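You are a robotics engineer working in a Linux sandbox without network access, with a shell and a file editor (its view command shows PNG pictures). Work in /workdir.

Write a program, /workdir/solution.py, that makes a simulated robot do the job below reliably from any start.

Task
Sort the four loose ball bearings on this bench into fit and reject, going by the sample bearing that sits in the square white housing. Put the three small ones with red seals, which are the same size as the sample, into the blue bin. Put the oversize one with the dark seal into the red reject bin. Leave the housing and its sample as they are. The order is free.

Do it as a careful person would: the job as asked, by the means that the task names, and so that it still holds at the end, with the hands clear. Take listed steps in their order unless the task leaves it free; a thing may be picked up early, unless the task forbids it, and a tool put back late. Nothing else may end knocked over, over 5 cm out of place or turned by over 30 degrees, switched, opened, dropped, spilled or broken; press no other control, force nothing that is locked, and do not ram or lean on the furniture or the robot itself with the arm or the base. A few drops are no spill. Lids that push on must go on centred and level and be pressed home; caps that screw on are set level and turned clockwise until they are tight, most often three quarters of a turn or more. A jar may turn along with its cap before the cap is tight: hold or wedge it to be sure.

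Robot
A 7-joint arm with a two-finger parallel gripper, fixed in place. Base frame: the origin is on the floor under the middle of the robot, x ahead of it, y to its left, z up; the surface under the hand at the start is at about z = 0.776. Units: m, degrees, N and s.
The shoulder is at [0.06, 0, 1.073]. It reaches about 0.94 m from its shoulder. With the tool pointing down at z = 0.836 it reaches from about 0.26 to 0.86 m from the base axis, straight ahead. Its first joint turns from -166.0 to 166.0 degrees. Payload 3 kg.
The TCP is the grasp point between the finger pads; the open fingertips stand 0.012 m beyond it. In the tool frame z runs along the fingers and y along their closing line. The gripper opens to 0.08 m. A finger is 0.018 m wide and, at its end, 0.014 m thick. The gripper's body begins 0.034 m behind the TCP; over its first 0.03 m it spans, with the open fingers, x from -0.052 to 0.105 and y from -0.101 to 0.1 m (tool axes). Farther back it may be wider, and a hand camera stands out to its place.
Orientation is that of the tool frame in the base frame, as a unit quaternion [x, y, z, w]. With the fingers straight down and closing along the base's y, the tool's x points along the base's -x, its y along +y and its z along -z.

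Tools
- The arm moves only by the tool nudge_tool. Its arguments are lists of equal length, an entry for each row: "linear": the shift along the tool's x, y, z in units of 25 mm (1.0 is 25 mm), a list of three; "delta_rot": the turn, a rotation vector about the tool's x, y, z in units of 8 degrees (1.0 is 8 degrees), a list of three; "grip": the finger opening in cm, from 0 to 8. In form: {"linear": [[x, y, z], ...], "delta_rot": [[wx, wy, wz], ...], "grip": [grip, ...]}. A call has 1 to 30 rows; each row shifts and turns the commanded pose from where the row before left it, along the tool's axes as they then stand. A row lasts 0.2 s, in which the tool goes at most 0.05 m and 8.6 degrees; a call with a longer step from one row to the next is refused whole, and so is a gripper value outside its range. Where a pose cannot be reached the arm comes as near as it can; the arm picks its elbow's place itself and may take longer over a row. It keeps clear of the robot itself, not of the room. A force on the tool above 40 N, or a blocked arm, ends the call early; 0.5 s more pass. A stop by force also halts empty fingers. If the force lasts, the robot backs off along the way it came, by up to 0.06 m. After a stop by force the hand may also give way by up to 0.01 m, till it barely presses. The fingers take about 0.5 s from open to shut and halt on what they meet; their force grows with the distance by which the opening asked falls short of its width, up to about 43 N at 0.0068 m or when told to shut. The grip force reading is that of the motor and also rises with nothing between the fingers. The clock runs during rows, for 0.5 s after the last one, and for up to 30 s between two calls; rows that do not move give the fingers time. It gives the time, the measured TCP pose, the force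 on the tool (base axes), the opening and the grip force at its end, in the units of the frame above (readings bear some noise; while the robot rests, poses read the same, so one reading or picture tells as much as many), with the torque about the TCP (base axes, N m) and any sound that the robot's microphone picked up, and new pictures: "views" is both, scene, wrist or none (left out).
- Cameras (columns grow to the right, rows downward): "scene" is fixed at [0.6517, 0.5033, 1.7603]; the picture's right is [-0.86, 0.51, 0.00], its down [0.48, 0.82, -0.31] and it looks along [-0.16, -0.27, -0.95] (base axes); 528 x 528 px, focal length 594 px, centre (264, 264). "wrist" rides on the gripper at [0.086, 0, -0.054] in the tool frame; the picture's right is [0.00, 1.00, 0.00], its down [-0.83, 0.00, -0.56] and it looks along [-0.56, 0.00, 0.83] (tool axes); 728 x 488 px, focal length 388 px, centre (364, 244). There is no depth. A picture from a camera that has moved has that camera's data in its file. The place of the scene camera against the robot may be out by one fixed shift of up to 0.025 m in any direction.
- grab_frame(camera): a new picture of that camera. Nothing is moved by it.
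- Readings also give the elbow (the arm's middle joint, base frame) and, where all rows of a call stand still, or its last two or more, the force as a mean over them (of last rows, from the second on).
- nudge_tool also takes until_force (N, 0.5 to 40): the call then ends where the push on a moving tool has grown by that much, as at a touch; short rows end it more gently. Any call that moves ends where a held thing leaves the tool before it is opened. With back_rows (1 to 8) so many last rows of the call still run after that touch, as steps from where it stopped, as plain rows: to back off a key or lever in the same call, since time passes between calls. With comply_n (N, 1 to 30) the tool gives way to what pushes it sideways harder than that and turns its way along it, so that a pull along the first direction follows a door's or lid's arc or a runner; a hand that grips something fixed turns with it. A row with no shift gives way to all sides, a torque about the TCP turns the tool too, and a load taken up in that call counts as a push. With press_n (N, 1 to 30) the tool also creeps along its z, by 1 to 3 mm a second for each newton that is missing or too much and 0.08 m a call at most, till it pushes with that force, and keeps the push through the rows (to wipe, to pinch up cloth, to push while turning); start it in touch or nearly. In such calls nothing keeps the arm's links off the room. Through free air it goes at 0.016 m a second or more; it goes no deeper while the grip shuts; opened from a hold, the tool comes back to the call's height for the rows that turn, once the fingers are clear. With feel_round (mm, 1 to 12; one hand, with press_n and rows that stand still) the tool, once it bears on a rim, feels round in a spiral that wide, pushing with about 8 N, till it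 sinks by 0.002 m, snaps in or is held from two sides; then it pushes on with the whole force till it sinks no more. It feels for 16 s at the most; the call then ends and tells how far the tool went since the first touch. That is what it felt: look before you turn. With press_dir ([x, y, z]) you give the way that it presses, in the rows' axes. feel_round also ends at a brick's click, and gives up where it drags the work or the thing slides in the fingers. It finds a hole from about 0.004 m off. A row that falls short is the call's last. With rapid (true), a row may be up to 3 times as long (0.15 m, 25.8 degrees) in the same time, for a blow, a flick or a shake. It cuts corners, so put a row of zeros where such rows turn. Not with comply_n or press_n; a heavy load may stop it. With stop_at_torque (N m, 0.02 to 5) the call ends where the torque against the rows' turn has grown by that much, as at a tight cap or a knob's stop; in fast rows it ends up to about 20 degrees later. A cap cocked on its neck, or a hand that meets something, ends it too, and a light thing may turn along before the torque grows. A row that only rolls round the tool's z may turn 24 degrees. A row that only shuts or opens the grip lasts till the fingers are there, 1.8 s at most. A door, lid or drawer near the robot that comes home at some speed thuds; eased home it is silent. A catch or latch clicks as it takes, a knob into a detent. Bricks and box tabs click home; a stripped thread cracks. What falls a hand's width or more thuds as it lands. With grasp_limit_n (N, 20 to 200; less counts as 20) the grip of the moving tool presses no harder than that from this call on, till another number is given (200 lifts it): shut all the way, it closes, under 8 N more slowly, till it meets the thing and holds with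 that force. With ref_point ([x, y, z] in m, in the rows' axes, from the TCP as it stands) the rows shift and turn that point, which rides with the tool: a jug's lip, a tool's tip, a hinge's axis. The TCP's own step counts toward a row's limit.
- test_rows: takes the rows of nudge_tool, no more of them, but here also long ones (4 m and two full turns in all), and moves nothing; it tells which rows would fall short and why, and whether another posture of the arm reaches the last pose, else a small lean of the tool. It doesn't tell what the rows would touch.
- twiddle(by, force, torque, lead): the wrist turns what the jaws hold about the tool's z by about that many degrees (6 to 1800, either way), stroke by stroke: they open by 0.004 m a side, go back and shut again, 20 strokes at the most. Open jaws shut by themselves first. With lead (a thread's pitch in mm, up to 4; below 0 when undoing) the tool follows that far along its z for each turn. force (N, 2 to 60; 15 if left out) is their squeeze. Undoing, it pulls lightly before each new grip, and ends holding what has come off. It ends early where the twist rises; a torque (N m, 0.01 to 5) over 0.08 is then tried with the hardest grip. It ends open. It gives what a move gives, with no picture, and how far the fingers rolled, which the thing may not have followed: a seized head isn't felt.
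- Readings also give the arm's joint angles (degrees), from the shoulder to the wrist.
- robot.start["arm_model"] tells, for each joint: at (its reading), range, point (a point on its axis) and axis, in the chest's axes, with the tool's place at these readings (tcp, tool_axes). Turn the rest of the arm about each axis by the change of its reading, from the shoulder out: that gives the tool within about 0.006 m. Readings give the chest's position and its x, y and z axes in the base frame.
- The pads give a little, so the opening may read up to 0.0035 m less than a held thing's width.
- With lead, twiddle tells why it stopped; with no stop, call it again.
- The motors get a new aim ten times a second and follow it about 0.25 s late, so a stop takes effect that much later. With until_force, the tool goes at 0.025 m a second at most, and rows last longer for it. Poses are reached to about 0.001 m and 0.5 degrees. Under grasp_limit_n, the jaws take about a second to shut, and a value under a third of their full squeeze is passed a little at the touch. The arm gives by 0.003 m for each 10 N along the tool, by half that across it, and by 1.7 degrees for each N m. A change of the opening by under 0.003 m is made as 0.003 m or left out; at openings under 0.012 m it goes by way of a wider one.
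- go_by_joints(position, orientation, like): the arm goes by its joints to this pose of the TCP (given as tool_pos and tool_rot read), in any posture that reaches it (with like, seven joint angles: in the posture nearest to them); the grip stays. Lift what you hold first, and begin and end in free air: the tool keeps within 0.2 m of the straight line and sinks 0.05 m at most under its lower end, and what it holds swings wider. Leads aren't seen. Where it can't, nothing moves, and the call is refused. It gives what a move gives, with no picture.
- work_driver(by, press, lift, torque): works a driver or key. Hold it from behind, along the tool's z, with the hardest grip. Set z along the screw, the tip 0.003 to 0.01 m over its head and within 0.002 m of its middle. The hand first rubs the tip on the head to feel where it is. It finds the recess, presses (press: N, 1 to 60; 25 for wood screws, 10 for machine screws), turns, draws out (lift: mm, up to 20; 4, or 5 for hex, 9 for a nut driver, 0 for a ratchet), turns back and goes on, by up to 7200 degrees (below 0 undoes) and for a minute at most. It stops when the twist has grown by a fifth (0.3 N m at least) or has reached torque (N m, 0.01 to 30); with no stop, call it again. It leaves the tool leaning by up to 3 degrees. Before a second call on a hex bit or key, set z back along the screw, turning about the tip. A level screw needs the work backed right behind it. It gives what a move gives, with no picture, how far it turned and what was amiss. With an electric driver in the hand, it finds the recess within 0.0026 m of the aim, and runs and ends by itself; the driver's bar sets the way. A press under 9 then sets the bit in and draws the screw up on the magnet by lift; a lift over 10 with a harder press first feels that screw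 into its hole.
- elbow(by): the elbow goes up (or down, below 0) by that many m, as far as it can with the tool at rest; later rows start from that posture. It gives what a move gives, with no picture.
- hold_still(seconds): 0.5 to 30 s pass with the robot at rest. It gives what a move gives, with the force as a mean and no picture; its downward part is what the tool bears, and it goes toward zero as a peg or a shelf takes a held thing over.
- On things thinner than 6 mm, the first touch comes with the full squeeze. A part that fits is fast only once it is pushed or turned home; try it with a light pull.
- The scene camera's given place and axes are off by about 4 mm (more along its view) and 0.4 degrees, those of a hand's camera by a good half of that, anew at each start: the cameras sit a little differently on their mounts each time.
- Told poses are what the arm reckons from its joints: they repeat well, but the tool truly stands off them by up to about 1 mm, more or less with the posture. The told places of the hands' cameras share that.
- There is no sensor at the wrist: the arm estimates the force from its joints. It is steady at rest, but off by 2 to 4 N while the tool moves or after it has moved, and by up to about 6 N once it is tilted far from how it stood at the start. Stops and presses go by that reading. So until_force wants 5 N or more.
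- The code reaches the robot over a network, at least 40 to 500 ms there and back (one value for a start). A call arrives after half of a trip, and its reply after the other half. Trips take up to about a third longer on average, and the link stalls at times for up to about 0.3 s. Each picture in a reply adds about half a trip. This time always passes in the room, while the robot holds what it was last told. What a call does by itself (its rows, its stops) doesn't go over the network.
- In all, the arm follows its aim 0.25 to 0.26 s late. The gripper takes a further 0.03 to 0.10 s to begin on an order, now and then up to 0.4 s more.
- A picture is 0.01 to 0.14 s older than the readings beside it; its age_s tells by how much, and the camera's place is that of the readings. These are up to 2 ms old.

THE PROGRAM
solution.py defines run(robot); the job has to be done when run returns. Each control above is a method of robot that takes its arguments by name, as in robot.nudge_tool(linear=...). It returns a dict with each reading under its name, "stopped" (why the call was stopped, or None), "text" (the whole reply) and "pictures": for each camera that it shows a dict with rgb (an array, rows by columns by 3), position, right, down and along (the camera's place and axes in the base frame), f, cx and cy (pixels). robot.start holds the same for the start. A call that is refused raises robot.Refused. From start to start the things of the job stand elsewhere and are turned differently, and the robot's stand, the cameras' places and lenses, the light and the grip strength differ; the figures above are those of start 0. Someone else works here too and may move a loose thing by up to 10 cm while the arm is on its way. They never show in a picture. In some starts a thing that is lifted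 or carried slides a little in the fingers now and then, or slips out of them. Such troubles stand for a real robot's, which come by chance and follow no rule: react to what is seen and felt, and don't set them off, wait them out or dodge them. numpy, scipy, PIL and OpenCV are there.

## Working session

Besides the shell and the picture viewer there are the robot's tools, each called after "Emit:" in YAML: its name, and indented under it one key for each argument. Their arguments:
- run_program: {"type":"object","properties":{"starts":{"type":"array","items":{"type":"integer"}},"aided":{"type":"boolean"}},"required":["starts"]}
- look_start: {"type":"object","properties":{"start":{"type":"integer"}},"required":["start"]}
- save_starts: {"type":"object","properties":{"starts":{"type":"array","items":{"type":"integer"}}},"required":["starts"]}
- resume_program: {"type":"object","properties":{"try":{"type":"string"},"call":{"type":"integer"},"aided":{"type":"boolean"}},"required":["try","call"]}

Start 0 reads:
t: 0.0
tool_pos: [0.4703, 0.2102, 1.1225]
tool_rot: [0.0, 1.0, 0.0, 0.0]
ft_force: [0.0, 0.0, 0.0]
wrist_torque: [0.0, 0.0, 0.0]
grip_width: 0.08
finger_force: 0.1
joint angles: [26.0, -17.0, 1.0, 129.4, 0.3, 67.6, 26.9]
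elbow: [0.0468, -0.0051, 1.399]
chest position: [-0.0, -0.0, 1.0728]
chest axes: [[1.0, 0.0, 0.0], [0.0, 1.0, 0.0], [0.0, 0.0, 1.0]]
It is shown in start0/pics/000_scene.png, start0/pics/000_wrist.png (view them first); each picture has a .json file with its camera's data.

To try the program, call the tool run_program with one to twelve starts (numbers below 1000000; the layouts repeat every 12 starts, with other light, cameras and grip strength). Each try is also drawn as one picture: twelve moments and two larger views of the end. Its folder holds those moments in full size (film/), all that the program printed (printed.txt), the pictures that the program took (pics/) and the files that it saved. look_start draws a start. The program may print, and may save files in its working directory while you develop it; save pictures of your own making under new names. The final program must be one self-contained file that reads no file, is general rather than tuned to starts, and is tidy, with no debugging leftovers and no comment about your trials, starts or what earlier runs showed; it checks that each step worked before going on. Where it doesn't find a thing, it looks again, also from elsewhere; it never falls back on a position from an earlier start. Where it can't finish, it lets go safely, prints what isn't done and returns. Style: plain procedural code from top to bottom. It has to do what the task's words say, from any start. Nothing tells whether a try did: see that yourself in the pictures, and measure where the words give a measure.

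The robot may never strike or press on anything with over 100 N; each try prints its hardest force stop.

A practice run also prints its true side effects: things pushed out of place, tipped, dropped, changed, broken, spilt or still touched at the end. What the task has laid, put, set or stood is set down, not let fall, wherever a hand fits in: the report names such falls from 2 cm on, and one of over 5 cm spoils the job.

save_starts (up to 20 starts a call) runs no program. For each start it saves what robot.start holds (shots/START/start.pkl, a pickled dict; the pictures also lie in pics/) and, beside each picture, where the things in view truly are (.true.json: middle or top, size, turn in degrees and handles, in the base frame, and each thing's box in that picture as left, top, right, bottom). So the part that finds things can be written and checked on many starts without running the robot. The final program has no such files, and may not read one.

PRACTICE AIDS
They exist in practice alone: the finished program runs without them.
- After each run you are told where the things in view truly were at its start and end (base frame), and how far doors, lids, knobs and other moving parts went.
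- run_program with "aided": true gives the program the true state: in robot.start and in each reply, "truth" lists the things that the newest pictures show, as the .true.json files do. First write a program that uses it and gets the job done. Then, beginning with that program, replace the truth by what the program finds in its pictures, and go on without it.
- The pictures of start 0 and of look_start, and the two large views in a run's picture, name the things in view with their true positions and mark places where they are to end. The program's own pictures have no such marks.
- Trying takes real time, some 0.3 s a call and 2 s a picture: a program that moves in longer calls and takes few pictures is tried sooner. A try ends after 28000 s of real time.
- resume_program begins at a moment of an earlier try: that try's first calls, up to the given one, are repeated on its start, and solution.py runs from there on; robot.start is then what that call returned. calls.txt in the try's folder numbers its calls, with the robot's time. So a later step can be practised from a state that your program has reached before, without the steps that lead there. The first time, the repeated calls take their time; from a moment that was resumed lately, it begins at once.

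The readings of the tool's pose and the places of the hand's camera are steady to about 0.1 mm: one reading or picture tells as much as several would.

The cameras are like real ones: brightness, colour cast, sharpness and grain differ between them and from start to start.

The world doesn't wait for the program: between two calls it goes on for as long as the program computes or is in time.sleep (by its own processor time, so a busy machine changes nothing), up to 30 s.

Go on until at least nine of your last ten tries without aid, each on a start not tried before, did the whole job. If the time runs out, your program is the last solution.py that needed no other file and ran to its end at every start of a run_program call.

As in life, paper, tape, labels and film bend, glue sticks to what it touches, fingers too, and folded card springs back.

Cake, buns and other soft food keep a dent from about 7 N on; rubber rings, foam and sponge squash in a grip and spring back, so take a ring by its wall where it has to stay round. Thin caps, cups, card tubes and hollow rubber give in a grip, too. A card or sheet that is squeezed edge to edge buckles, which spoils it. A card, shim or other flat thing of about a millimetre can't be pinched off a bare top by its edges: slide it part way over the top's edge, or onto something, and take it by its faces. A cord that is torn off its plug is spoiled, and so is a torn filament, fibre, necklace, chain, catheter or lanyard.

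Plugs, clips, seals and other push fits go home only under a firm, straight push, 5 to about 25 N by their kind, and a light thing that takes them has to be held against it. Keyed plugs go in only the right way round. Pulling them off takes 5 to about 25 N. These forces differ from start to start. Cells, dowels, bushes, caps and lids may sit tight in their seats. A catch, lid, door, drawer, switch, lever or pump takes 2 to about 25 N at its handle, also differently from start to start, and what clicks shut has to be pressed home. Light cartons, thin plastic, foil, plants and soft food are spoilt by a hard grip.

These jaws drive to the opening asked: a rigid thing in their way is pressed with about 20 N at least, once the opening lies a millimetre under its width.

```bash
cd /workdir; ls -laR . | head -50; cat start0/pics/*.json; nproc; python3 -c "import cv2, numpy, scipy; print(cv2.__version__, numpy.__version__, scipy.__version__)"
```

```text
.:
total 16
drwxr-xr-x  4 agent agent 4096 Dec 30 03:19 .
drwxr-xr-x 22 root  root  4096 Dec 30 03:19 ..
drwxr-xr-x  2 agent agent 4096 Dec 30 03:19 pics
drwxr-xr-x  3 agent agent 4096 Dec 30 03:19 start0

./pics:
total 8
drwxr-xr-x 2 agent agent 4096 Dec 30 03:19 .
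drwxr-xr-x 4 agent agent 4096 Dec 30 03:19 ..

./start0:
total 12
drwxr-xr-x 3 agent agent 4096 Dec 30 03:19 .
drwxr-xr-x 4 agent agent 4096 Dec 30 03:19 ..
drwxr-xr-x 2 agent agent 4096 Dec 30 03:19 pics

./start0/pics:
total 912
drwxr-xr-x 2 agent agent   4096 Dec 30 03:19 .
drwxr-xr-x 3 agent agent   4096 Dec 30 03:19 ..
-rw-r--r-- 1 agent agent    197 Jan  1  1970 000_scene.json
-rw-r--r-- 1 agent agent 450422 Jan  1  1970 000_scene.png
-rw-r--r-- 1 agent agent    194 Jan  1  1970 000_wrist.json
-rw-r--r-- 1 agent agent 463598 Jan  1  1970 000_wrist.png
{"position": [0.6517, 0.5033, 1.7603], "right": [-0.8609, 0.5088, 0.0], "down": [0.4841, 0.8191, -0.3079], "along": [-0.1567, -0.2651, -0.9514], "f": 594.4, "cx": 264.0, "cy": 264.0, "age_s": 0.09}{"position": [0.3842, 0.2105, 1.1775], "right": [0.0008, 1.0, 0.0005], "down": [0.8258, -0.0009, 0.564], "along": [0.564, -0.0001, -0.8258], "f": 388.1, "cx": 364.0, "cy": 244.0, "age_s": 0.016}2
4.12.0 2.3.5 1.16.1
```

View /workdir/start0/pics/000_scene.png

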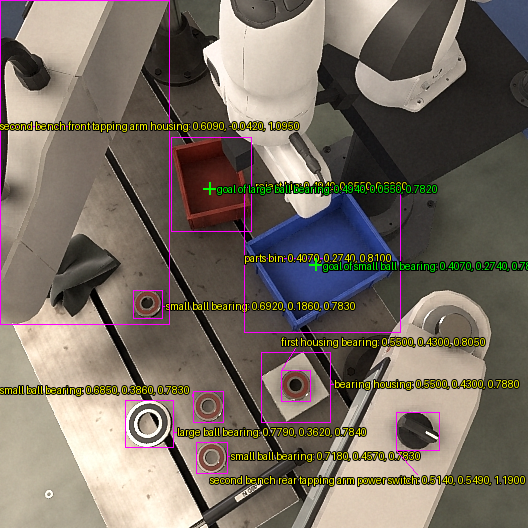

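View /workdir/start0/pics/000_wrist.png

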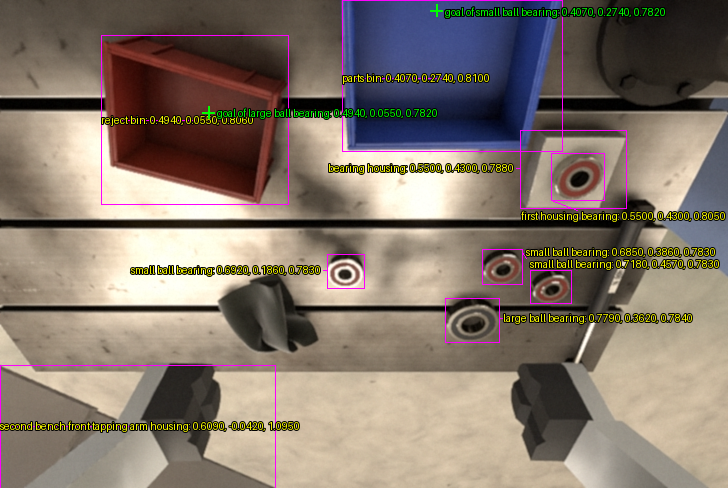

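Emit:
save_starts:
  starts: [0,1,2,3,4,5,6,7,8,9,10,11,12,13,14,15,16,17,18,19]

```text
shots/0: start.pkl, pics/000_scene.true.json, pics/000_wrist.true.json
shots/1: start.pkl, pics/000_scene.true.json, pics/000_wrist.true.json
shots/2: start.pkl, pics/000_scene.true.json, pics/000_wrist.true.json
shots/3: start.pkl, pics/000_scene.true.json, pics/000_wrist.true.json
shots/4: start.pkl, pics/000_scene.true.json, pics/000_wrist.true.json
shots/5: start.pkl, pics/000_scene.true.json, pics/000_wrist.true.json
shots/6: start.pkl, pics/000_scene.true.json, pics/000_wrist.true.json
shots/7: start.pkl, pics/000_scene.true.json, pics/000_wrist.true.json
shots/8: start.pkl, pics/000_scene.true.json, pics/000_wrist.true.json
shots/9: start.pkl, pics/000_scene.true.json, pics/000_wrist.true.json
shots/10: start.pkl, pics/000_scene.true.json, pics/000_wrist.true.json
shots/11: start.pkl, pics/000_scene.true.json, pics/000_wrist.true.json
shots/12: start.pkl, pics/000_scene.true.json, pics/000_wrist.true.json
shots/13: start.pkl, pics/000_scene.true.json, pics/000_wrist.true.json
shots/14: start.pkl, pics/000_scene.true.json, pics/000_wrist.true.json
shots/15: start.pkl, pics/000_scene.true.json, pics/000_wrist.true.json
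shots/16: start.pkl, pics/000_scene.true.json, pics/000_wrist.true.json
shots/17: start.pkl, pics/000_scene.true.json, pics/000_wrist.true.json
shots/18: start.pkl, pics/000_scene.true.json, pics/000_wrist.true.json
shots/19: start.pkl, pics/000_scene.true.json, pics/000_wrist.true.json
```

```bash
cd /workdir; ls -R shots/0; cat shots/0/pics/000_scene.true.json; echo; cat shots/0/pics/000_wrist.true.json; python3 -c "
import pickle
d=pickle.load(open('shots/0/start.pkl','rb'))
for k,v in d.items():
    if k=='pictures':
        for c,p in v.items(): print(c,{a:(b if a!='rgb' else b.shape) for a,b in p.items()})
    else: print(k,repr(v))
"
```

```text
shots/0:
pics
start.pkl

shots/0/pics:
000_scene.json
000_scene.png
000_scene.true.json
000_wrist.json
000_wrist.png
000_wrist.true.json
{"time_s": 0.0, "things": [{"name": "small ball bearing", "centre": [0.692, 0.186, 0.783], "size": [0.047, 0.047, 0.014], "yaw": -5.0, "tilt": 0, "foot_top_z": [0.776, 0.79], "box": [133, 290, 162, 318]}, {"name": "parts bin", "centre": [0.407, 0.274, 0.81], "size": [0.152, 0.192, 0.068], "yaw": -89.0, "tilt": 0, "foot_top_z": [0.776, 0.844], "box": [244, 187, 400, 332]}, {"name": "large ball bearing", "centre": [0.779, 0.362, 0.784], "size": [0.072, 0.072, 0.017], "yaw": -32.0, "tilt": 0, "foot_top_z": [0.776, 0.793], "box": [125, 400, 173, 447]}, {"name": "reject bin", "centre": [0.494, 0.055, 0.806], "size": [0.102, 0.132, 0.06], "yaw": -17.0, "tilt": 0, "foot_top_z": [0.776, 0.836], "box": [171, 137, 251, 231]}, {"name": "small ball bearing", "centre": [0.718, 0.457, 0.783], "size": [0.047, 0.047, 0.014], "yaw": 158.0, "tilt": 0, "foot_top_z": [0.776, 0.79], "box": [196, 442, 227, 473]}, {"name": "small ball bearing", "centre": [0.685, 0.386, 0.783], "size": [0.047, 0.047, 0.014], "yaw":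 -173.0, "tilt": 0, "foot_top_z": [0.776, 0.79], "box": [193, 391, 223, 422]}, {"name": "second bench front tapping arm housing", "centre": [0.609, -0.042, 1.095], "moves": "turns", "axis": [0.0, 0.0, 1.0], "pivot": [0.415, -0.23, 1.076], "now": 0.0, "shut_open": [-110.0, 110.0], "box": [0, 0, 169, 324]}, {"name": "second bench rear tapping arm power switch", "centre": [0.514, 0.549, 1.19], "handles": [[0.514, 0.549, 1.197]], "moves": "turns", "axis": [0.0, 0.0, -1.0], "pivot": [0.514, 0.549, 1.178], "now": 0.0, "shut_open": [0.0, 90.0], "box": [396, 412, 439, 450]}, {"name": "first housing bearing", "centre": [0.55, 0.43, 0.805], "moves": "slides", "axis": [0.0, 0.0, -1.0], "now": 0.0, "shut_open": [0.0, 0.012], "box": [281, 370, 310, 401]}, {"name": "bearing housing", "centre": [0.55, 0.43, 0.788], "size": [0.08, 0.08, 0.024], "yaw": 0.0, "tilt": 0, "foot_top_z": [0.776, 0.8], "box": [261, 352, 330, 422]}]}
{"time_s": 0.0, "things": [{"name": "small ball bearing", "centre": [0.692, 0.186, 0.783], "size": [0.047, 0.047, 0.014], "yaw": -5.0, "tilt": 0, "foot_top_z": [0.776, 0.79], "box": [327, 254, 364, 288]}, {"name": "parts bin", "centre": [0.407, 0.274, 0.81], "size": [0.152, 0.192, 0.068], "yaw": -89.0, "tilt": 0, "foot_top_z": [0.776, 0.844], "box": [342, 0, 562, 151]}, {"name": "large ball bearing", "centre": [0.779, 0.362, 0.784], "size": [0.072, 0.072, 0.017], "yaw": -32.0, "tilt": 0, "foot_top_z": [0.776, 0.793], "box": [445, 298, 499, 342]}, {"name": "reject bin", "centre": [0.494, 0.055, 0.806], "size": [0.102, 0.132, 0.06], "yaw": -17.0, "tilt": 0, "foot_top_z": [0.776, 0.836], "box": [101, 35, 288, 204]}, {"name": "small ball bearing", "centre": [0.718, 0.457, 0.783], "size": [0.047, 0.047, 0.014], "yaw": 158.0, "tilt": 0, "foot_top_z": [0.776, 0.79], "box":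 [530, 270, 571, 303]}, {"name": "small ball bearing", "centre": [0.685, 0.386, 0.783], "size": [0.047, 0.047, 0.014], "yaw": -173.0, "tilt": 0, "foot_top_z": [0.776, 0.79], "box": [482, 249, 522, 284]}, {"name": "second bench front tapping arm housing", "centre": [0.609, -0.042, 1.095], "moves": "turns", "axis": [0.0, 0.0, 1.0], "pivot": [0.415, -0.23, 1.076], "now": 0.0, "shut_open": [-110.0, 110.0], "box": [0, 365, 275, 488]}, {"name": "second bench rear tapping arm power switch", "centre": [0.514, 0.549, 1.19], "handles": [[0.514, 0.549, 1.197]], "moves": "turns", "axis": [0.0, 0.0, -1.0], "pivot": [0.514, 0.549, 1.178], "now": 0.0, "shut_open": [0.0, 90.0]}, {"name": "first housing bearing", "centre": [0.55, 0.43, 0.805], "moves": "slides", "axis": [0.0, 0.0, -1.0], "now": 0.0, "shut_open": [0.0, 0.012], "box": [551, 153, 604, 200]}, {"name": "bearing housing", "centre": [0.55, 0.43, 0.788], "size": [0.08, 0.08, 0.024], "yaw": 0.0, "tilt": 0, "foot_top_z": [0.776, 0.8], "box": [520, 130, 626, 208]}]}stopped None
text 't: 0.0\ntool_pos: [0.4703, 0.2102, 1.1225]\ntool_rot: [0.0, 1.0, 0.0, 0.0]\nft_force: [0.0, 0.0, 0.0]\nwrist_torque: [0.0, 0.0, 0.0]\ngrip_width: 0.08\nfinger_force: 0.1\njoint angles: [26.0, -17.0, 1.0, 129.4, 0.3, 67.6, 26.9]\nelbow: [0.0468, -0.0051, 1.399]\nchest position: [-0.0, -0.0, 1.0728]\nchest axes: [[1.0, 0.0, 0.0], [0.0, 1.0, 0.0], [0.0, 0.0, 1.0]]'
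t 0.0
tool_pos [0.4703, 0.2102, 1.1225]
tool_rot [0.0, 1.0, 0.0, 0.0]
ft_force [0.0, 0.0, 0.0]
wrist_torque [0.0, 0.0, 0.0]
grip_width 0.08
finger_force 0.1
joint angles [26.0, -17.0, 1.0, 129.4, 0.3, 67.6, 26.9]
elbow [0.0468, -0.0051, 1.399]
chest position [-0.0, -0.0, 1.0728]
chest axes [[1.0, 0.0, 0.0], [0.0, 1.0, 0.0], [0.0, 0.0, 1.0]]
scene {'position': array([0.6517, 0.5033, 1.7603]), 'right': array([-0.8609,  0.5088,  0.    ]), 'down': array([ 0.4841,  0.8191, -0.3079]), 'along': array([-0.1567, -0.2651, -0.9514]), 'f': 594.4, 'cx': 264.0, 'cy': 264.0, 'age_s': 0.09, 'rgb': (528, 528, 3)}
wrist {'position': array([0.3842, 0.2105, 1.1775]), 'right': array([8.e-04, 1.e+00, 5.e-04]), 'down': array([ 0.8258, -0.0009,  0.564 ]), 'along': array([ 5.640e-01, -1.000e-04, -8.258e-01]), 'f': 388.1, 'cx': 364.0, 'cy': 244.0, 'age_s': 0.016, 'rgb': (488, 728, 3)}
arm_model {'at': [26.01, -17.04, 1.02, 129.37, 0.32, 67.65, 26.92], 'range': [[-164.0, 164.0], [-99.0, 99.0], [-164.0, 164.0], [6.0, 174.0], [-164.0, 164.0], [-33.0, 179.0], [-209.0, 119.0]], 'point': [[0.06, 0.0, 0.0], [0.06, 0.0, 0.0], [-0.0232, -0.0406, 0.3021], [0.047, -0.0047, 0.3263], [0.3916, 0.1704, 0.2567], [0.3916, 0.1704, 0.2567], [0.4702, 0.2102, 0.1497]], 'axis': [[0.0, 0.0, 1.0], [-0.4386, 0.8987, 0.0], [-0.2633, -0.1285, 0.9561], [-0.4538, 0.8911, -0.0052], [0.8251, 0.418, -0.38], [-0.452, 0.892, -0.0001], [0.0003, 0.0001, -1.0]], 'slides': [False, False, False, False, False, False, False], 'tcp': [0.4702, 0.2102, 0.0497], 'tool_axes': [[-1.0, 0.0008, -0.0003], [0.0008, 1.0, 0.0001], [0.0003, 0.0001, -1.0]]}
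```

```bash
cd /workdir; cat > dump.py <<'E'
import pickle,json,sys
import numpy as np
from PIL import Image
for s in range(20):
    d=pickle.load(open(f'shots/{s}/start.pkl','rb'))
    print('==',s,d['tool_pos'],d['tool_rot'],d['joint angles'],d['chest position'], d['scene']['position'],d['scene']['f'],d['wrist']['f'])
    seen={}
    for c in ('scene','wrist'):
        for t in json.load(open(f'shots/{s}/pics/000_{c}.true.json'))['things']:
            seen.setdefault((t['name'],tuple(t['centre'])),[t,[]])[1].append(c[0])
    for k in sorted(seen):
        t,c=seen[k]
        print('   ',k[0],k[1],t.get('size'),t.get('yaw'),t.get('foot_top_z'),t.get('pivot',''),''.join(c))
for name,rng in (('a',range(0,6)),('b',range(6,12))):
    im=Image.new('RGB',(528*3,528*2))
    for i,s in enumerate(rng):
        d=pickle.load(open(f'shots/{s}/start.pkl','rb'))
        im.paste(Image.fromarray(d['scene']['rgb']),((i%3)*528,(i//3)*528))
    im.save(f'/tmp/scene_{name}.png')
    im=Image.new('RGB',(728*2,488*3))
    for i,s in enumerate(rng):
        d=pickle.load(open(f'shots/{s}/start.pkl','rb'))
        im.paste(Image.fromarray(d['wrist']['rgb']),((i%2)*728,(i//2)*488))
    im.save(f'/tmp/wrist_{name}.png')
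E
python3 dump.py
```

```text
Traceback (most recent call last):
  File "/workdir/dump.py", line 6, in <module>
    print('==',s,d['tool_pos'],d['tool_rot'],d['joint angles'],d['chest position'], d['scene']['position'],d['scene']['f'],d['wrist']['f'])
                                                                                    ~^^^^^^^^^
KeyError: 'scene'
```

View /tmp/scene_a.png

```text
The path /tmp/scene_a.png does not exist. Please provide a valid path.
```

View /tmp/scene_b.png

```text
The path /tmp/scene_b.png does not exist. Please provide a valid path.
```

View /tmp/wrist_a.png

```text
The path /tmp/wrist_a.png does not exist. Please provide a valid path.
```

View /tmp/wrist_b.png

```text
The path /tmp/wrist_b.png does not exist. Please provide a valid path.
```

```bash
cd /workdir; sed -i "s/d\['scene'\]/d['pictures']['scene']/g; s/d\['wrist'\]/d['pictures']['wrist']/g" dump.py; python3 dump.py
```

```text
== 0 [0.4703, 0.2102, 1.1225] [0.0, 1.0, 0.0, 0.0] [26.0, -17.0, 1.0, 129.4, 0.3, 67.6, 26.9] [-0.0, -0.0, 1.0728] [0.6517 0.5033 1.7603] 594.4 388.1
    bearing housing (0.55, 0.43, 0.788) [0.08, 0.08, 0.024] 0.0 [0.776, 0.8]  sw
    first housing bearing (0.55, 0.43, 0.805) None None None  sw
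    large ball bearing (0.779, 0.362, 0.784) [0.072, 0.072, 0.017] -32.0 [0.776, 0.793]  sw
    parts bin (0.407, 0.274, 0.81) [0.152, 0.192, 0.068] -89.0 [0.776, 0.844]  sw
    reject bin (0.494, 0.055, 0.806) [0.102, 0.132, 0.06] -17.0 [0.776, 0.836]  sw
    second bench front tapping arm housing (0.609, -0.042, 1.095) None None None [0.415, -0.23, 1.076] sw
    second bench rear tapping arm power switch (0.514, 0.549, 1.19) None None None [0.514, 0.549, 1.178] sw
    small ball bearing (0.685, 0.386, 0.783) [0.047, 0.047, 0.014] -173.0 [0.776, 0.79]  sw
    small ball bearing (0.692, 0.186, 0.783) [0.047, 0.047, 0.014] -5.0 [0.776, 0.79]  sw
    small ball bearing (0.718, 0.457, 0.783) [0.047, 0.047, 0.014] 158.0 [0.776, 0.79]  sw
== 1 [0.3158, -0.3152, 1.1053] [0.0, 1.0, 0.001, 0.0] [-18.6, -30.3, -28.5, 139.9, -15.0, 68.0, -38.0] [0.0001, 0.0, 1.0731] [ 0.4816 -0.1773  1.848 ] 494.0 388.1
    bearing housing (0.481, -0.226, 0.788) [0.08, 0.08, 0.024] -45.0 [0.776, 0.8]  sw
    first housing bearing (0.481, -0.226, 0.805) None None None  sw
    large ball bearing (0.585, -0.574, 0.784) [0.072, 0.072, 0.017] -32.0 [0.776, 0.793]  sw
    parts bin (0.296, -0.262, 0.81) [0.152, 0.192, 0.068] 28.0 [0.776, 0.844]  sw
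    reject bin (0.067, -0.583, 0.806) [0.102, 0.132, 0.06] 27.0 [0.776, 0.836]  sw
    second bench front tapping arm elbow (0.48, -0.613, 1.24) None None None [0.479, -0.607, 1.176] sw
    second bench front tapping arm housing (0.189, -0.602, 1.095) None None None [-0.081, -0.598, 1.076] sw
    second bench front tapping arm power switch (0.034, -0.6, 1.19) None None None [0.034, -0.6, 1.178] sw
    second bench rear tapping arm housing (0.69, -0.154, 1.095) None None None [0.428, -0.088, 1.076] sw
    second bench rear tapping arm power switch (0.539, -0.116, 1.19) None None None [0.539, -0.116, 1.178] sw
    small ball bearing (0.382, -0.482, 0.783) [0.047, 0.047, 0.014] -160.0 [0.776, 0.79]  sw
    small ball bearing (0.486, -0.413, 0.783) [0.047, 0.047, 0.014] -58.0 [0.776, 0.79]  sw
    small ball bearing (0.702, -0.425, 0.783) [0.047, 0.047, 0.014] 178.0 [0.776, 0.79]  sw
== 2 [0.4513, 0.1729, 1.1171] [0.0, 1.0, 0.0, 0.001] [22.5, -22.8, 1.3, 135.5, 0.5, 67.2, 23.4] [0.0002, -0.0, 1.073] [0.4647 0.5811 1.8667] 453.6 388.1
    large ball bearing (0.591, 0.66, 0.784) [0.072, 0.072, 0.017] -88.0 [0.776, 0.793]  sw
    parts bin (0.292, 0.353, 0.81) [0.152, 0.192, 0.068] -153.0 [0.776, 0.844]  sw
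    reject bin (0.568, 0.233, 0.806) [0.102, 0.132, 0.06] 167.0 [0.776, 0.836]  sw
    second bench front tapping arm housing (0.638, 0.295, 1.095) None None None [0.633, 0.025, 1.076] sw
    small ball bearing (0.476, 0.62, 0.783) [0.047, 0.047, 0.014] 174.0 [0.776, 0.79]  sw
    small ball bearing (0.507, 0.771, 0.783) [0.047, 0.047, 0.014] -158.0 [0.776, 0.79]  sw
    small ball bearing (0.528, 0.551, 0.783) [0.047, 0.047, 0.014] 84.0 [0.776, 0.79]  sw
== 3 [0.3046, 0.1413, 1.1336] [0.0, 1.0, 0.0, 0.0] [25.0, -52.1, 3.8, 152.9, 3.1, 79.2, 26.7] [-0.0, -0.0001, 1.0731] [0.0662 0.3313 1.8639] 471.7 388.1
    large ball bearing (0.375, 0.715, 0.784) [0.072, 0.072, 0.017] 2.0 [0.776, 0.793]  sw
    parts bin (0.111, 0.436, 0.81) [0.152, 0.192, 0.068] -18.0 [0.776, 0.844]  sw
    reject bin (0.278, 0.223, 0.806) [0.102, 0.132, 0.06] 135.0 [0.776, 0.836]  sw
    second bench front tapping arm housing (0.461, 0.33, 1.095) None None None [0.456, 0.06, 1.076] sw
    second bench front tapping arm power switch (0.458, 0.175, 1.19) None None None [0.458, 0.175, 1.178] sw
    small ball bearing (0.274, 0.68, 0.783) [0.047, 0.047, 0.014] 167.0 [0.776, 0.79]  sw
    small ball bearing (0.327, 0.62, 0.783) [0.047, 0.047, 0.014] -34.0 [0.776, 0.79]  sw
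    small ball bearing (0.331, 0.833, 0.783) [0.047, 0.047, 0.014] -14.0 [0.776, 0.79]  sw
== 4 [0.3974, 0.216, 1.0914] [0.0, 1.0, -0.001, 0.0] [32.5, -26.7, 0.1, 142.7, 0.0, 64.1, 32.6] [-0.0, -0.0001, 1.073] [0.3529 0.1713 1.8583] 586.6 388.1
    large ball bearing (0.521, 0.587, 0.784) [0.072, 0.072, 0.017] -177.0 [0.776, 0.793]  sw
    parts bin (0.328, 0.293, 0.81) [0.152, 0.192, 0.068] 129.0 [0.776, 0.844]  sw
    reject bin (0.574, 0.194, 0.806) [0.102, 0.132, 0.06] -154.0 [0.776, 0.836]  sw
    second bench front tapping arm elbow (0.613, 0.551, 1.24) None None None [0.607, 0.549, 1.176] sw
    second bench front tapping arm housing (0.602, 0.259, 1.095) None None None [0.598, -0.011, 1.076] sw
    second bench front tapping arm power switch (0.6, 0.104, 1.19) None None None [0.6, 0.104, 1.178] sw
    small ball bearing (0.402, 0.629, 0.783) [0.047, 0.047, 0.014] 24.0 [0.776, 0.79]  sw
    small ball bearing (0.437, 0.703, 0.783) [0.047, 0.047, 0.014] -26.0 [0.776, 0.79]  sw
    small ball bearing (0.471, 0.493, 0.783) [0.047, 0.047, 0.014] 176.0 [0.776, 0.79]  sw
== 5 [0.3578, 0.4196, 1.0888] [0.001, 1.0, 0.0, -0.001] [54.2, -6.4, 0.4, 123.3, 0.2, 63.1, 54.6] [0.0001, -0.0002, 1.0731] [ 0.4647 -0.0777  2.1151] 725.3 388.1
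    bearing housing (0.226, 0.552, 0.788) [0.08, 0.08, 0.024] 45.0 [0.776, 0.8]  sw
    gas spring (0.289, 0.756, 0.787) [0.297, 0.024, 0.022] 47.0 [0.776, 0.798]  sw
    large ball bearing (0.578, 0.619, 0.784) [0.072, 0.072, 0.017] -140.0 [0.776, 0.793]  sw
    parts bin (0.313, 0.334, 0.81) [0.152, 0.192, 0.068] -158.0 [0.776, 0.844]  sw
    reject bin (0.453, 0.124, 0.806) [0.102, 0.132, 0.06] 4.0 [0.776, 0.836]  sw
    second bench front tapping arm elbow (0.613, 0.551, 1.24) None None None [0.607, 0.549, 1.176] sw
    second bench front tapping arm gas spring rod (0.712, 0.522, 1.285) None None None [0.657, 0.505, 1.222] sw
    second bench front tapping arm housing (0.602, 0.259, 1.095) None None None [0.598, -0.011, 1.076] sw
    second bench front tapping arm power switch (0.6, 0.104, 1.19) None None None [0.6, 0.104, 1.178] sw
    second bench rear tapping arm housing (0.154, 0.761, 1.095) None None None [0.088, 0.499, 1.076] sw
    shop rag (0.636, 0.461, 0.788) None None None  sw
    small ball bearing (0.407, 0.689, 0.783) [0.047, 0.047, 0.014] 163.0 [0.776, 0.79]  sw
    small ball bearing (0.441, 0.537, 0.783) [0.047, 0.047, 0.014] 60.0 [0.776, 0.79]  sw
    small ball bearing (0.499, 0.479, 0.783) [0.047, 0.047, 0.014] 70.0 [0.776, 0.79]  sw
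== 6 [0.2043, 0.3563, 1.0852] [0.001, 1.0, 0.0, -0.001] [66.9, -29.6, 0.9, 145.9, 0.6, 63.8, 67.6] [0.0002, -0.0001, 1.073] [0.1089 0.1856 2.1298] 725.3 388.1
    bearing housing (0.262, 0.516, 0.788) [0.08, 0.08, 0.024] 45.0 [0.776, 0.8]  sw
    first housing bearing (0.262, 0.516, 0.805) None None None  sw
    large ball bearing (0.552, 0.614, 0.784) [0.072, 0.072, 0.017] 86.0 [0.776, 0.793]  sw
    parts bin (0.385, 0.338, 0.81) [0.152, 0.192, 0.068] -141.0 [0.776, 0.844]  sw
    reject bin (0.544, 0.153, 0.806) [0.102, 0.132, 0.06] 147.0 [0.776, 0.836]  sw
    second bench rear tapping arm housing (0.189, 0.725, 1.095) None None None [0.124, 0.463, 1.076] sw
    small ball bearing (0.428, 0.528, 0.783) [0.047, 0.047, 0.014] -51.0 [0.776, 0.79]  sw
    small ball bearing (0.431, 0.699, 0.783) [0.047, 0.047, 0.014] 78.0 [0.776, 0.79]  sw
    small ball bearing (0.528, 0.494, 0.783) [0.047, 0.047, 0.014] 65.0 [0.776, 0.79]  sw
== 7 [0.3954, 0.1102, 1.1216] [-0.001, 1.0, 0.0, 0.0] [16.4, -37.1, 1.5, 146.0, 1.0, 71.1, 17.2] [-0.0001, -0.0, 1.0729] [0.4525 0.357  1.8455] 552.5 388.1
    large ball bearing (0.507, 0.647, 0.784) [0.072, 0.072, 0.017] 110.0 [0.776, 0.793]  sw
    parts bin (0.315, 0.302, 0.81) [0.152, 0.192, 0.068] 160.0 [0.776, 0.844]  sw
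    reject bin (0.473, 0.114, 0.806) [0.102, 0.132, 0.06] -126.0 [0.776, 0.836]  sw
    second bench front tapping arm housing (0.602, 0.259, 1.095) None None None [0.598, -0.011, 1.076] sw
    second bench front tapping arm power switch (0.6, 0.104, 1.19) None None None [0.6, 0.104, 1.178] sw
    small ball bearing (0.346, 0.691, 0.783) [0.047, 0.047, 0.014] 105.0 [0.776, 0.79]  sw
    small ball bearing (0.404, 0.575, 0.783) [0.047, 0.047, 0.014] -2.0 [0.776, 0.79]  sw
    small ball bearing (0.484, 0.462, 0.783) [0.047, 0.047, 0.014] -117.0 [0.776, 0.79]  sw
== 8 [0.0595, 0.3304, 1.1094] [0.001, 1.0, 0.002, 0.001] [72.3, -43.1, 15.1, 150.5, 10.7, 71.8, 80.1] [-0.0001, 0.0001, 1.0728] [0.4692 0.7089 1.7803] 433.5 388.1
    bearing housing (0.226, 0.551, 0.788) [0.08, 0.08, 0.024] 45.0 [0.776, 0.8]  sw
    first housing bearing (0.226, 0.551, 0.805) None None None  sw
    large ball bearing (0.546, 0.652, 0.784) [0.072, 0.072, 0.017] 77.0 [0.776, 0.793]  sw
    parts bin (0.263, 0.353, 0.81) [0.152, 0.192, 0.068] 101.0 [0.776, 0.844]  sw
    reject bin (0.414, 0.152, 0.806) [0.102, 0.132, 0.06] -160.0 [0.776, 0.836]  sw
    second bench rear tapping arm housing (0.154, 0.761, 1.095) None None None [0.088, 0.498, 1.076] sw
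    second bench rear tapping arm power switch (0.116, 0.61, 1.19) None None None [0.116, 0.61, 1.178] sw
    small ball bearing (0.334, 0.69, 0.783) [0.047, 0.047, 0.014] -49.0 [0.776, 0.79]  sw
    small ball bearing (0.393, 0.595, 0.783) [0.047, 0.047, 0.014] -95.0 [0.776, 0.79]  sw
    small ball bearing (0.483, 0.44, 0.783) [0.047, 0.047, 0.014] -37.0 [0.776, 0.79]  sw
== 9 [0.5446, -0.1088, 1.1288] [0.0, 1.0, 0.0, 0.0] [-1.3, -11.1, -10.6, 122.3, -2.2, 68.7, -10.9] [-0.0001, -0.0, 1.0731] [ 0.4172 -0.1651  2.1851] 696.3 388.1
    large ball bearing (0.82, 0.07, 0.784) [0.072, 0.072, 0.017] 120.0 [0.776, 0.793]  sw
    parts bin (0.413, -0.009, 0.81) [0.152, 0.192, 0.068] -93.0 [0.776, 0.844]  sw
    reject bin (0.467, -0.202, 0.806) [0.102, 0.132, 0.06] 52.0 [0.776, 0.836]  sw
    second bench front tapping arm elbow (0.823, -0.044, 1.24) None None None [0.818, -0.041, 1.176] sw
    second bench front tapping arm gas spring rod (0.872, -0.134, 1.285) None None None [0.822, -0.107, 1.222] sw
    second bench front tapping arm housing (0.609, -0.242, 1.095) None None None [0.415, -0.43, 1.076] sw
    second bench front tapping arm power switch (0.498, -0.35, 1.19) None None None [0.498, -0.35, 1.178] sw
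    shop rag (0.776, -0.123, 0.788) None None None  sw
    small ball bearing (0.634, -0.005, 0.783) [0.047, 0.047, 0.014] 32.0 [0.776, 0.79]  sw
    small ball bearing (0.697, 0.183, 0.783) [0.047, 0.047, 0.014] 171.0 [0.776, 0.79]  sw
    small ball bearing (0.772, 0.261, 0.783) [0.047, 0.047, 0.014] 117.0 [0.776, 0.79]  sw
== 10 [0.4072, 0.2762, 1.1232] [0.0, 1.0, 0.0, 0.0] [37.2, -20.1, 1.2, 132.2, 0.4, 67.9, 38.2] [0.0001, 0.0002, 1.073] [0.4282 0.7032 2.168 ] 630.2 388.1
    bearing housing (0.262, 0.516, 0.788) [0.08, 0.08, 0.024] 45.0 [0.776, 0.8]  sw
    first housing bearing (0.262, 0.516, 0.805) None None None  sw
    large ball bearing (0.571, 0.543, 0.784) [0.072, 0.072, 0.017] 79.0 [0.776, 0.793]  sw
    parts bin (0.306, 0.269, 0.81) [0.152, 0.192, 0.068] -124.0 [0.776, 0.844]  sw
    reject bin (0.569, 0.15, 0.806) [0.102, 0.132, 0.06] 136.0 [0.776, 0.836]  sw
    second bench front tapping arm elbow (0.648, 0.515, 1.24) None None None [0.643, 0.514, 1.176] sw
    second bench front tapping arm gas spring rod (0.747, 0.486, 1.285) None None None [0.692, 0.47, 1.222] sw
    second bench front tapping arm housing (0.638, 0.224, 1.095) None None None [0.633, -0.046, 1.076] sw
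    second bench front tapping arm power switch (0.635, 0.069, 1.19) None None None [0.635, 0.069, 1.178] sw
    second bench rear tapping arm power switch (0.152, 0.575, 1.19) None None None [0.152, 0.575, 1.178] sw
    small ball bearing (0.448, 0.52, 0.783) [0.047, 0.047, 0.014] -86.0 [0.776, 0.79]  sw
    small ball bearing (0.521, 0.407, 0.783) [0.047, 0.047, 0.014] 150.0 [0.776, 0.79]  sw
    small ball bearing (0.553, 0.684, 0.783) [0.047, 0.047, 0.014] -4.0 [0.776, 0.79]  sw
== 11 [0.4585, -0.0256, 1.1223] [0.0, 1.0, 0.0, 0.0] [-1.9, -28.2, -1.6, 139.3, -0.8, 68.9, -3.0] [0.0, -0.0, 1.073] [0.793  0.2763 1.7887] 477.4 388.1
    bearing housing (0.6, 0.23, 0.788) [0.08, 0.08, 0.024] 0.0 [0.776, 0.8]  sw
    first housing bearing (0.6, 0.23, 0.805) None None None  sw
    large ball bearing (0.801, 0.074, 0.784) [0.072, 0.072, 0.017] 91.0 [0.776, 0.793]  sw
    parts bin (0.485, 0.075, 0.81) [0.152, 0.192, 0.068] 106.0 [0.776, 0.844]  sw
    reject bin (0.627, -0.198, 0.806) [0.102, 0.132, 0.06] 177.0 [0.776, 0.836]  sw
    second bench front tapping arm elbow (0.873, -0.044, 1.24) None None None [0.868, -0.041, 1.176] sw
    second bench front tapping arm housing (0.659, -0.242, 1.095) None None None [0.465, -0.43, 1.076] sw
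    second bench front tapping arm power switch (0.548, -0.35, 1.19) None None None [0.548, -0.35, 1.178] sw
    second bench rear tapping arm power switch (0.564, 0.349, 1.19) None None None [0.564, 0.349, 1.178] sw
    small ball bearing (0.711, 0.05, 0.783) [0.047, 0.047, 0.014] -32.0 [0.776, 0.79]  sw
    small ball bearing (0.775, 0.19, 0.783) [0.047, 0.047, 0.014] 44.0 [0.776, 0.79]  sw
    small ball bearing (0.86, 0.23, 0.783) [0.047, 0.047, 0.014] -52.0 [0.776, 0.79]  sw
== 12 [0.373, -0.0404, 1.0892] [0.001, 1.0, 0.0, 0.0] [3.1, -44.6, -9.2, 155.1, -6.9, 69.3, -0.9] [-0.0, -0.0002, 1.073] [0.6394 0.1925 1.8123] 696.3 388.1
    large ball bearing (0.779, 0.362, 0.784) [0.072, 0.072, 0.017] -32.0 [0.776, 0.793]  sw
    parts bin (0.407, 0.274, 0.81) [0.152, 0.192, 0.068] -89.0 [0.776, 0.844]  sw
    reject bin (0.494, 0.055, 0.806) [0.102, 0.132, 0.06] -17.0 [0.776, 0.836]  sw
    second bench front tapping arm housing (0.609, -0.042, 1.095) None None None [0.415, -0.23, 1.076] sw
    small ball bearing (0.685, 0.386, 0.783) [0.047, 0.047, 0.014] -173.0 [0.776, 0.79]  sw
    small ball bearing (0.692, 0.186, 0.783) [0.047, 0.047, 0.014] -5.0 [0.776, 0.79]  sw
    small ball bearing (0.718, 0.457, 0.783) [0.047, 0.047, 0.014] 158.0 [0.776, 0.79]  sw
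== 13 [-0.0112, -0.4102, 1.1071] [0.0, 1.0, -0.001, 0.0] [-98.4, -24.5, -1.3, 138.5, -0.6, 65.9, -99.4] [0.0, -0.0001, 1.073] [ 0.3649 -0.2415  1.8823] 551.7 388.1
    large ball bearing (0.585, -0.574, 0.784) [0.072, 0.072, 0.017] -32.0 [0.776, 0.793]  sw
    parts bin (0.296, -0.262, 0.81) [0.152, 0.192, 0.068] 28.0 [0.776, 0.844]  sw
    reject bin (0.067, -0.583, 0.806) [0.102, 0.132, 0.06] 27.0 [0.776, 0.836]  sw
    second bench front tapping arm housing (0.189, -0.602, 1.095) None None None [-0.081, -0.598, 1.076] sw
    second bench front tapping arm power switch (0.034, -0.6, 1.19) None None None [0.034, -0.6, 1.178] sw
    small ball bearing (0.382, -0.482, 0.783) [0.047, 0.047, 0.014] -160.0 [0.776, 0.79]  sw
    small ball bearing (0.486, -0.413, 0.783) [0.047, 0.047, 0.014] -58.0 [0.776, 0.79]  sw
    small ball bearing (0.702, -0.425, 0.783) [0.047, 0.047, 0.014] 178.0 [0.776, 0.79]  sw
== 14 [0.2944, 0.3858, 1.1389] [0.0, 1.0, 0.0, 0.0] [57.2, -19.2, 1.3, 129.0, 0.5, 70.2, 58.3] [0.0, 0.0001, 1.0731] [0.5319 0.2419 1.8779] 448.3 388.1
    bearing housing (0.262, 0.587, 0.788) [0.08, 0.08, 0.024] 45.0 [0.776, 0.8]  sw
    first housing bearing (0.262, 0.587, 0.805) None None None  sw
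    large ball bearing (0.591, 0.66, 0.784) [0.072, 0.072, 0.017] -88.0 [0.776, 0.793]  sw
    parts bin (0.292, 0.353, 0.81) [0.152, 0.192, 0.068] -153.0 [0.776, 0.844]  sw
    reject bin (0.568, 0.233, 0.806) [0.102, 0.132, 0.06] 167.0 [0.776, 0.836]  sw
    second bench front tapping arm elbow (0.648, 0.586, 1.24) None None None [0.643, 0.585, 1.176] sw
    second bench front tapping arm housing (0.637, 0.295, 1.095) None None None [0.633, 0.025, 1.076] sw
    second bench front tapping arm power switch (0.635, 0.14, 1.19) None None None [0.635, 0.14, 1.178] sw
    second bench rear tapping arm housing (0.189, 0.796, 1.095) None None None [0.124, 0.534, 1.076] sw
    second bench rear tapping arm power switch (0.152, 0.645, 1.19) None None None [0.152, 0.645, 1.178] sw
    small ball bearing (0.476, 0.62, 0.783) [0.047, 0.047, 0.014] 174.0 [0.776, 0.79]  sw
    small ball bearing (0.507, 0.771, 0.783) [0.047, 0.047, 0.014] -158.0 [0.776, 0.79]  sw
    small ball bearing (0.528, 0.551, 0.783) [0.047, 0.047, 0.014] 84.0 [0.776, 0.79]  sw
== 15 [0.2682, 0.4909, 1.1448] [0.001, 1.0, 0.0, -0.001] [66.2, -4.9, 0.8, 113.4, 0.1, 71.6, 67.0] [0.0001, 0.0, 1.0729] [0.4754 0.211  1.8317] 465.4 388.1
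    large ball bearing (0.375, 0.715, 0.784) [0.072, 0.072, 0.017] 2.0 [0.776, 0.793]  sw
    parts bin (0.111, 0.436, 0.81) [0.152, 0.192, 0.068] -18.0 [0.776, 0.844]  sw
    reject bin (0.278, 0.223, 0.806) [0.102, 0.132, 0.06] 135.0 [0.776, 0.836]  sw
    second bench front tapping arm elbow (0.472, 0.622, 1.24) None None None [0.466, 0.62, 1.176] sw
    second bench front tapping arm gas spring rod (0.57, 0.592, 1.285) None None None [0.515, 0.576, 1.222] sw
    second bench front tapping arm housing (0.461, 0.33, 1.095) None None None [0.456, 0.06, 1.076] sw
    second bench front tapping arm power switch (0.458, 0.175, 1.19) None None None [0.458, 0.175, 1.178] sw
    second bench rear tapping arm housing (0.012, 0.831, 1.095) None None None [-0.053, 0.569, 1.076] sw
    second bench rear tapping arm power switch (-0.025, 0.681, 1.19) None None None [-0.025, 0.681, 1.178] sw
    shop rag (0.494, 0.532, 0.788) None None None  sw
    small ball bearing (0.274, 0.68, 0.783) [0.047, 0.047, 0.014] 167.0 [0.776, 0.79]  sw
    small ball bearing (0.327, 0.62, 0.783) [0.047, 0.047, 0.014] -34.0 [0.776, 0.79]  sw
    small ball bearing (0.331, 0.833, 0.783) [0.047, 0.047, 0.014] -14.0 [0.776, 0.79]  sw
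== 16 [0.4841, 0.0268, 1.1166] [0.0, 1.0, 0.0, -0.001] [3.1, -23.2, 0.5, 135.9, 0.2, 67.4, 3.4] [-0.0001, 0.0, 1.0731] [0.3655 0.142  1.8536] 635.8 388.1
    large ball bearing (0.521, 0.587, 0.784) [0.072, 0.072, 0.017] -177.0 [0.776, 0.793]  sw
    parts bin (0.328, 0.293, 0.81) [0.152, 0.192, 0.068] 129.0 [0.776, 0.844]  sw
    reject bin (0.574, 0.194, 0.806) [0.102, 0.132, 0.06] -154.0 [0.776, 0.836]  sw
    second bench front tapping arm housing (0.602, 0.259, 1.095) None None None [0.598, -0.011, 1.076] sw
    second bench front tapping arm power switch (0.6, 0.104, 1.19) None None None [0.6, 0.104, 1.178] sw
    small ball bearing (0.402, 0.629, 0.783) [0.047, 0.047, 0.014] 24.0 [0.776, 0.79]  sw
    small ball bearing (0.437, 0.703, 0.783) [0.047, 0.047, 0.014] -26.0 [0.776, 0.79]  sw
    small ball bearing (0.471, 0.493, 0.783) [0.047, 0.047, 0.014] 176.0 [0.776, 0.79]  sw
== 17 [0.2007, 0.3858, 1.074] [0.0, 1.0, 0.0, 0.0] [68.8, -23.9, 1.1, 143.0, 0.5, 61.0, 69.5] [-0.0001, 0.0001, 1.0729] [0.3391 0.4444 1.8321] 520.5 388.1
    bearing housing (0.226, 0.551, 0.788) [0.08, 0.08, 0.024] 45.0 [0.776, 0.8]  sw
    first housing bearing (0.226, 0.551, 0.805) None None None  sw
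    large ball bearing (0.578, 0.619, 0.784) [0.072, 0.072, 0.017] -140.0 [0.776, 0.793]  sw
    parts bin (0.313, 0.334, 0.81) [0.152, 0.192, 0.068] -158.0 [0.776, 0.844]  sw
    reject bin (0.453, 0.124, 0.806) [0.102, 0.132, 0.06] 4.0 [0.776, 0.836]  sw
    second bench front tapping arm housing (0.602, 0.259, 1.095) None None None [0.598, -0.011, 1.076] sw
    second bench rear tapping arm housing (0.154, 0.761, 1.095) None None None [0.088, 0.498, 1.076] sw
    small ball bearing (0.407, 0.689, 0.783) [0.047, 0.047, 0.014] 163.0 [0.776, 0.79]  sw
    small ball bearing (0.441, 0.537, 0.783) [0.047, 0.047, 0.014] 60.0 [0.776, 0.79]  sw
    small ball bearing (0.499, 0.479, 0.783) [0.047, 0.047, 0.014] 70.0 [0.776, 0.79]  sw
== 18 [0.4112, 0.0877, 1.1086] [0.0, 1.0, 0.0, 0.0] [13.1, -35.0, 0.8, 146.4, 0.5, 68.6, 13.6] [-0.0001, -0.0002, 1.0731] [0.2569 0.4214 1.8155] 574.6 388.1
    large ball bearing (0.552, 0.614, 0.784) [0.072, 0.072, 0.017] 86.0 [0.776, 0.793]  sw
    parts bin (0.385, 0.338, 0.81) [0.152, 0.192, 0.068] -141.0 [0.776, 0.844]  sw
    reject bin (0.544, 0.153, 0.806) [0.102, 0.132, 0.06] 147.0 [0.776, 0.836]  sw
    second bench front tapping arm housing (0.637, 0.224, 1.095) None None None [0.633, -0.046, 1.076] sw
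    second bench front tapping arm power switch (0.635, 0.069, 1.19) None None None [0.635, 0.069, 1.178] sw
    small ball bearing (0.428, 0.528, 0.783) [0.047, 0.047, 0.014] -51.0 [0.776, 0.79]  sw
    small ball bearing (0.431, 0.699, 0.783) [0.047, 0.047, 0.014] 78.0 [0.776, 0.79]  sw
    small ball bearing (0.528, 0.494, 0.783) [0.047, 0.047, 0.014] 65.0 [0.776, 0.79]  sw
== 19 [0.3832, 0.0934, 1.0618] [0.0, 1.0, 0.0, 0.0] [35.0, -40.0, -17.7, 155.3, -12.5, 63.8, 26.9] [-0.0001, 0.0001, 1.0728] [0.5178 0.3851 1.8368] 587.4 388.1
    large ball bearing (0.507, 0.647, 0.784) [0.072, 0.072, 0.017] 110.0 [0.776, 0.793]  sw
    parts bin (0.315, 0.302, 0.81) [0.152, 0.192, 0.068] 160.0 [0.776, 0.844]  sw
    reject bin (0.473, 0.114, 0.806) [0.102, 0.132, 0.06] -126.0 [0.776, 0.836]  sw
    second bench front tapping arm housing (0.602, 0.259, 1.095) None None None [0.598, -0.011, 1.076] sw
    second bench front tapping arm power switch (0.6, 0.104, 1.19) None None None [0.6, 0.104, 1.178] sw
    small ball bearing (0.346, 0.691, 0.783) [0.047, 0.047, 0.014] 105.0 [0.776, 0.79]  sw
    small ball bearing (0.404, 0.575, 0.783) [0.047, 0.047, 0.014] -2.0 [0.776, 0.79]  sw
    small ball bearing (0.484, 0.462, 0.783) [0.047, 0.047, 0.014] -117.0 [0.776, 0.79]  sw
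```

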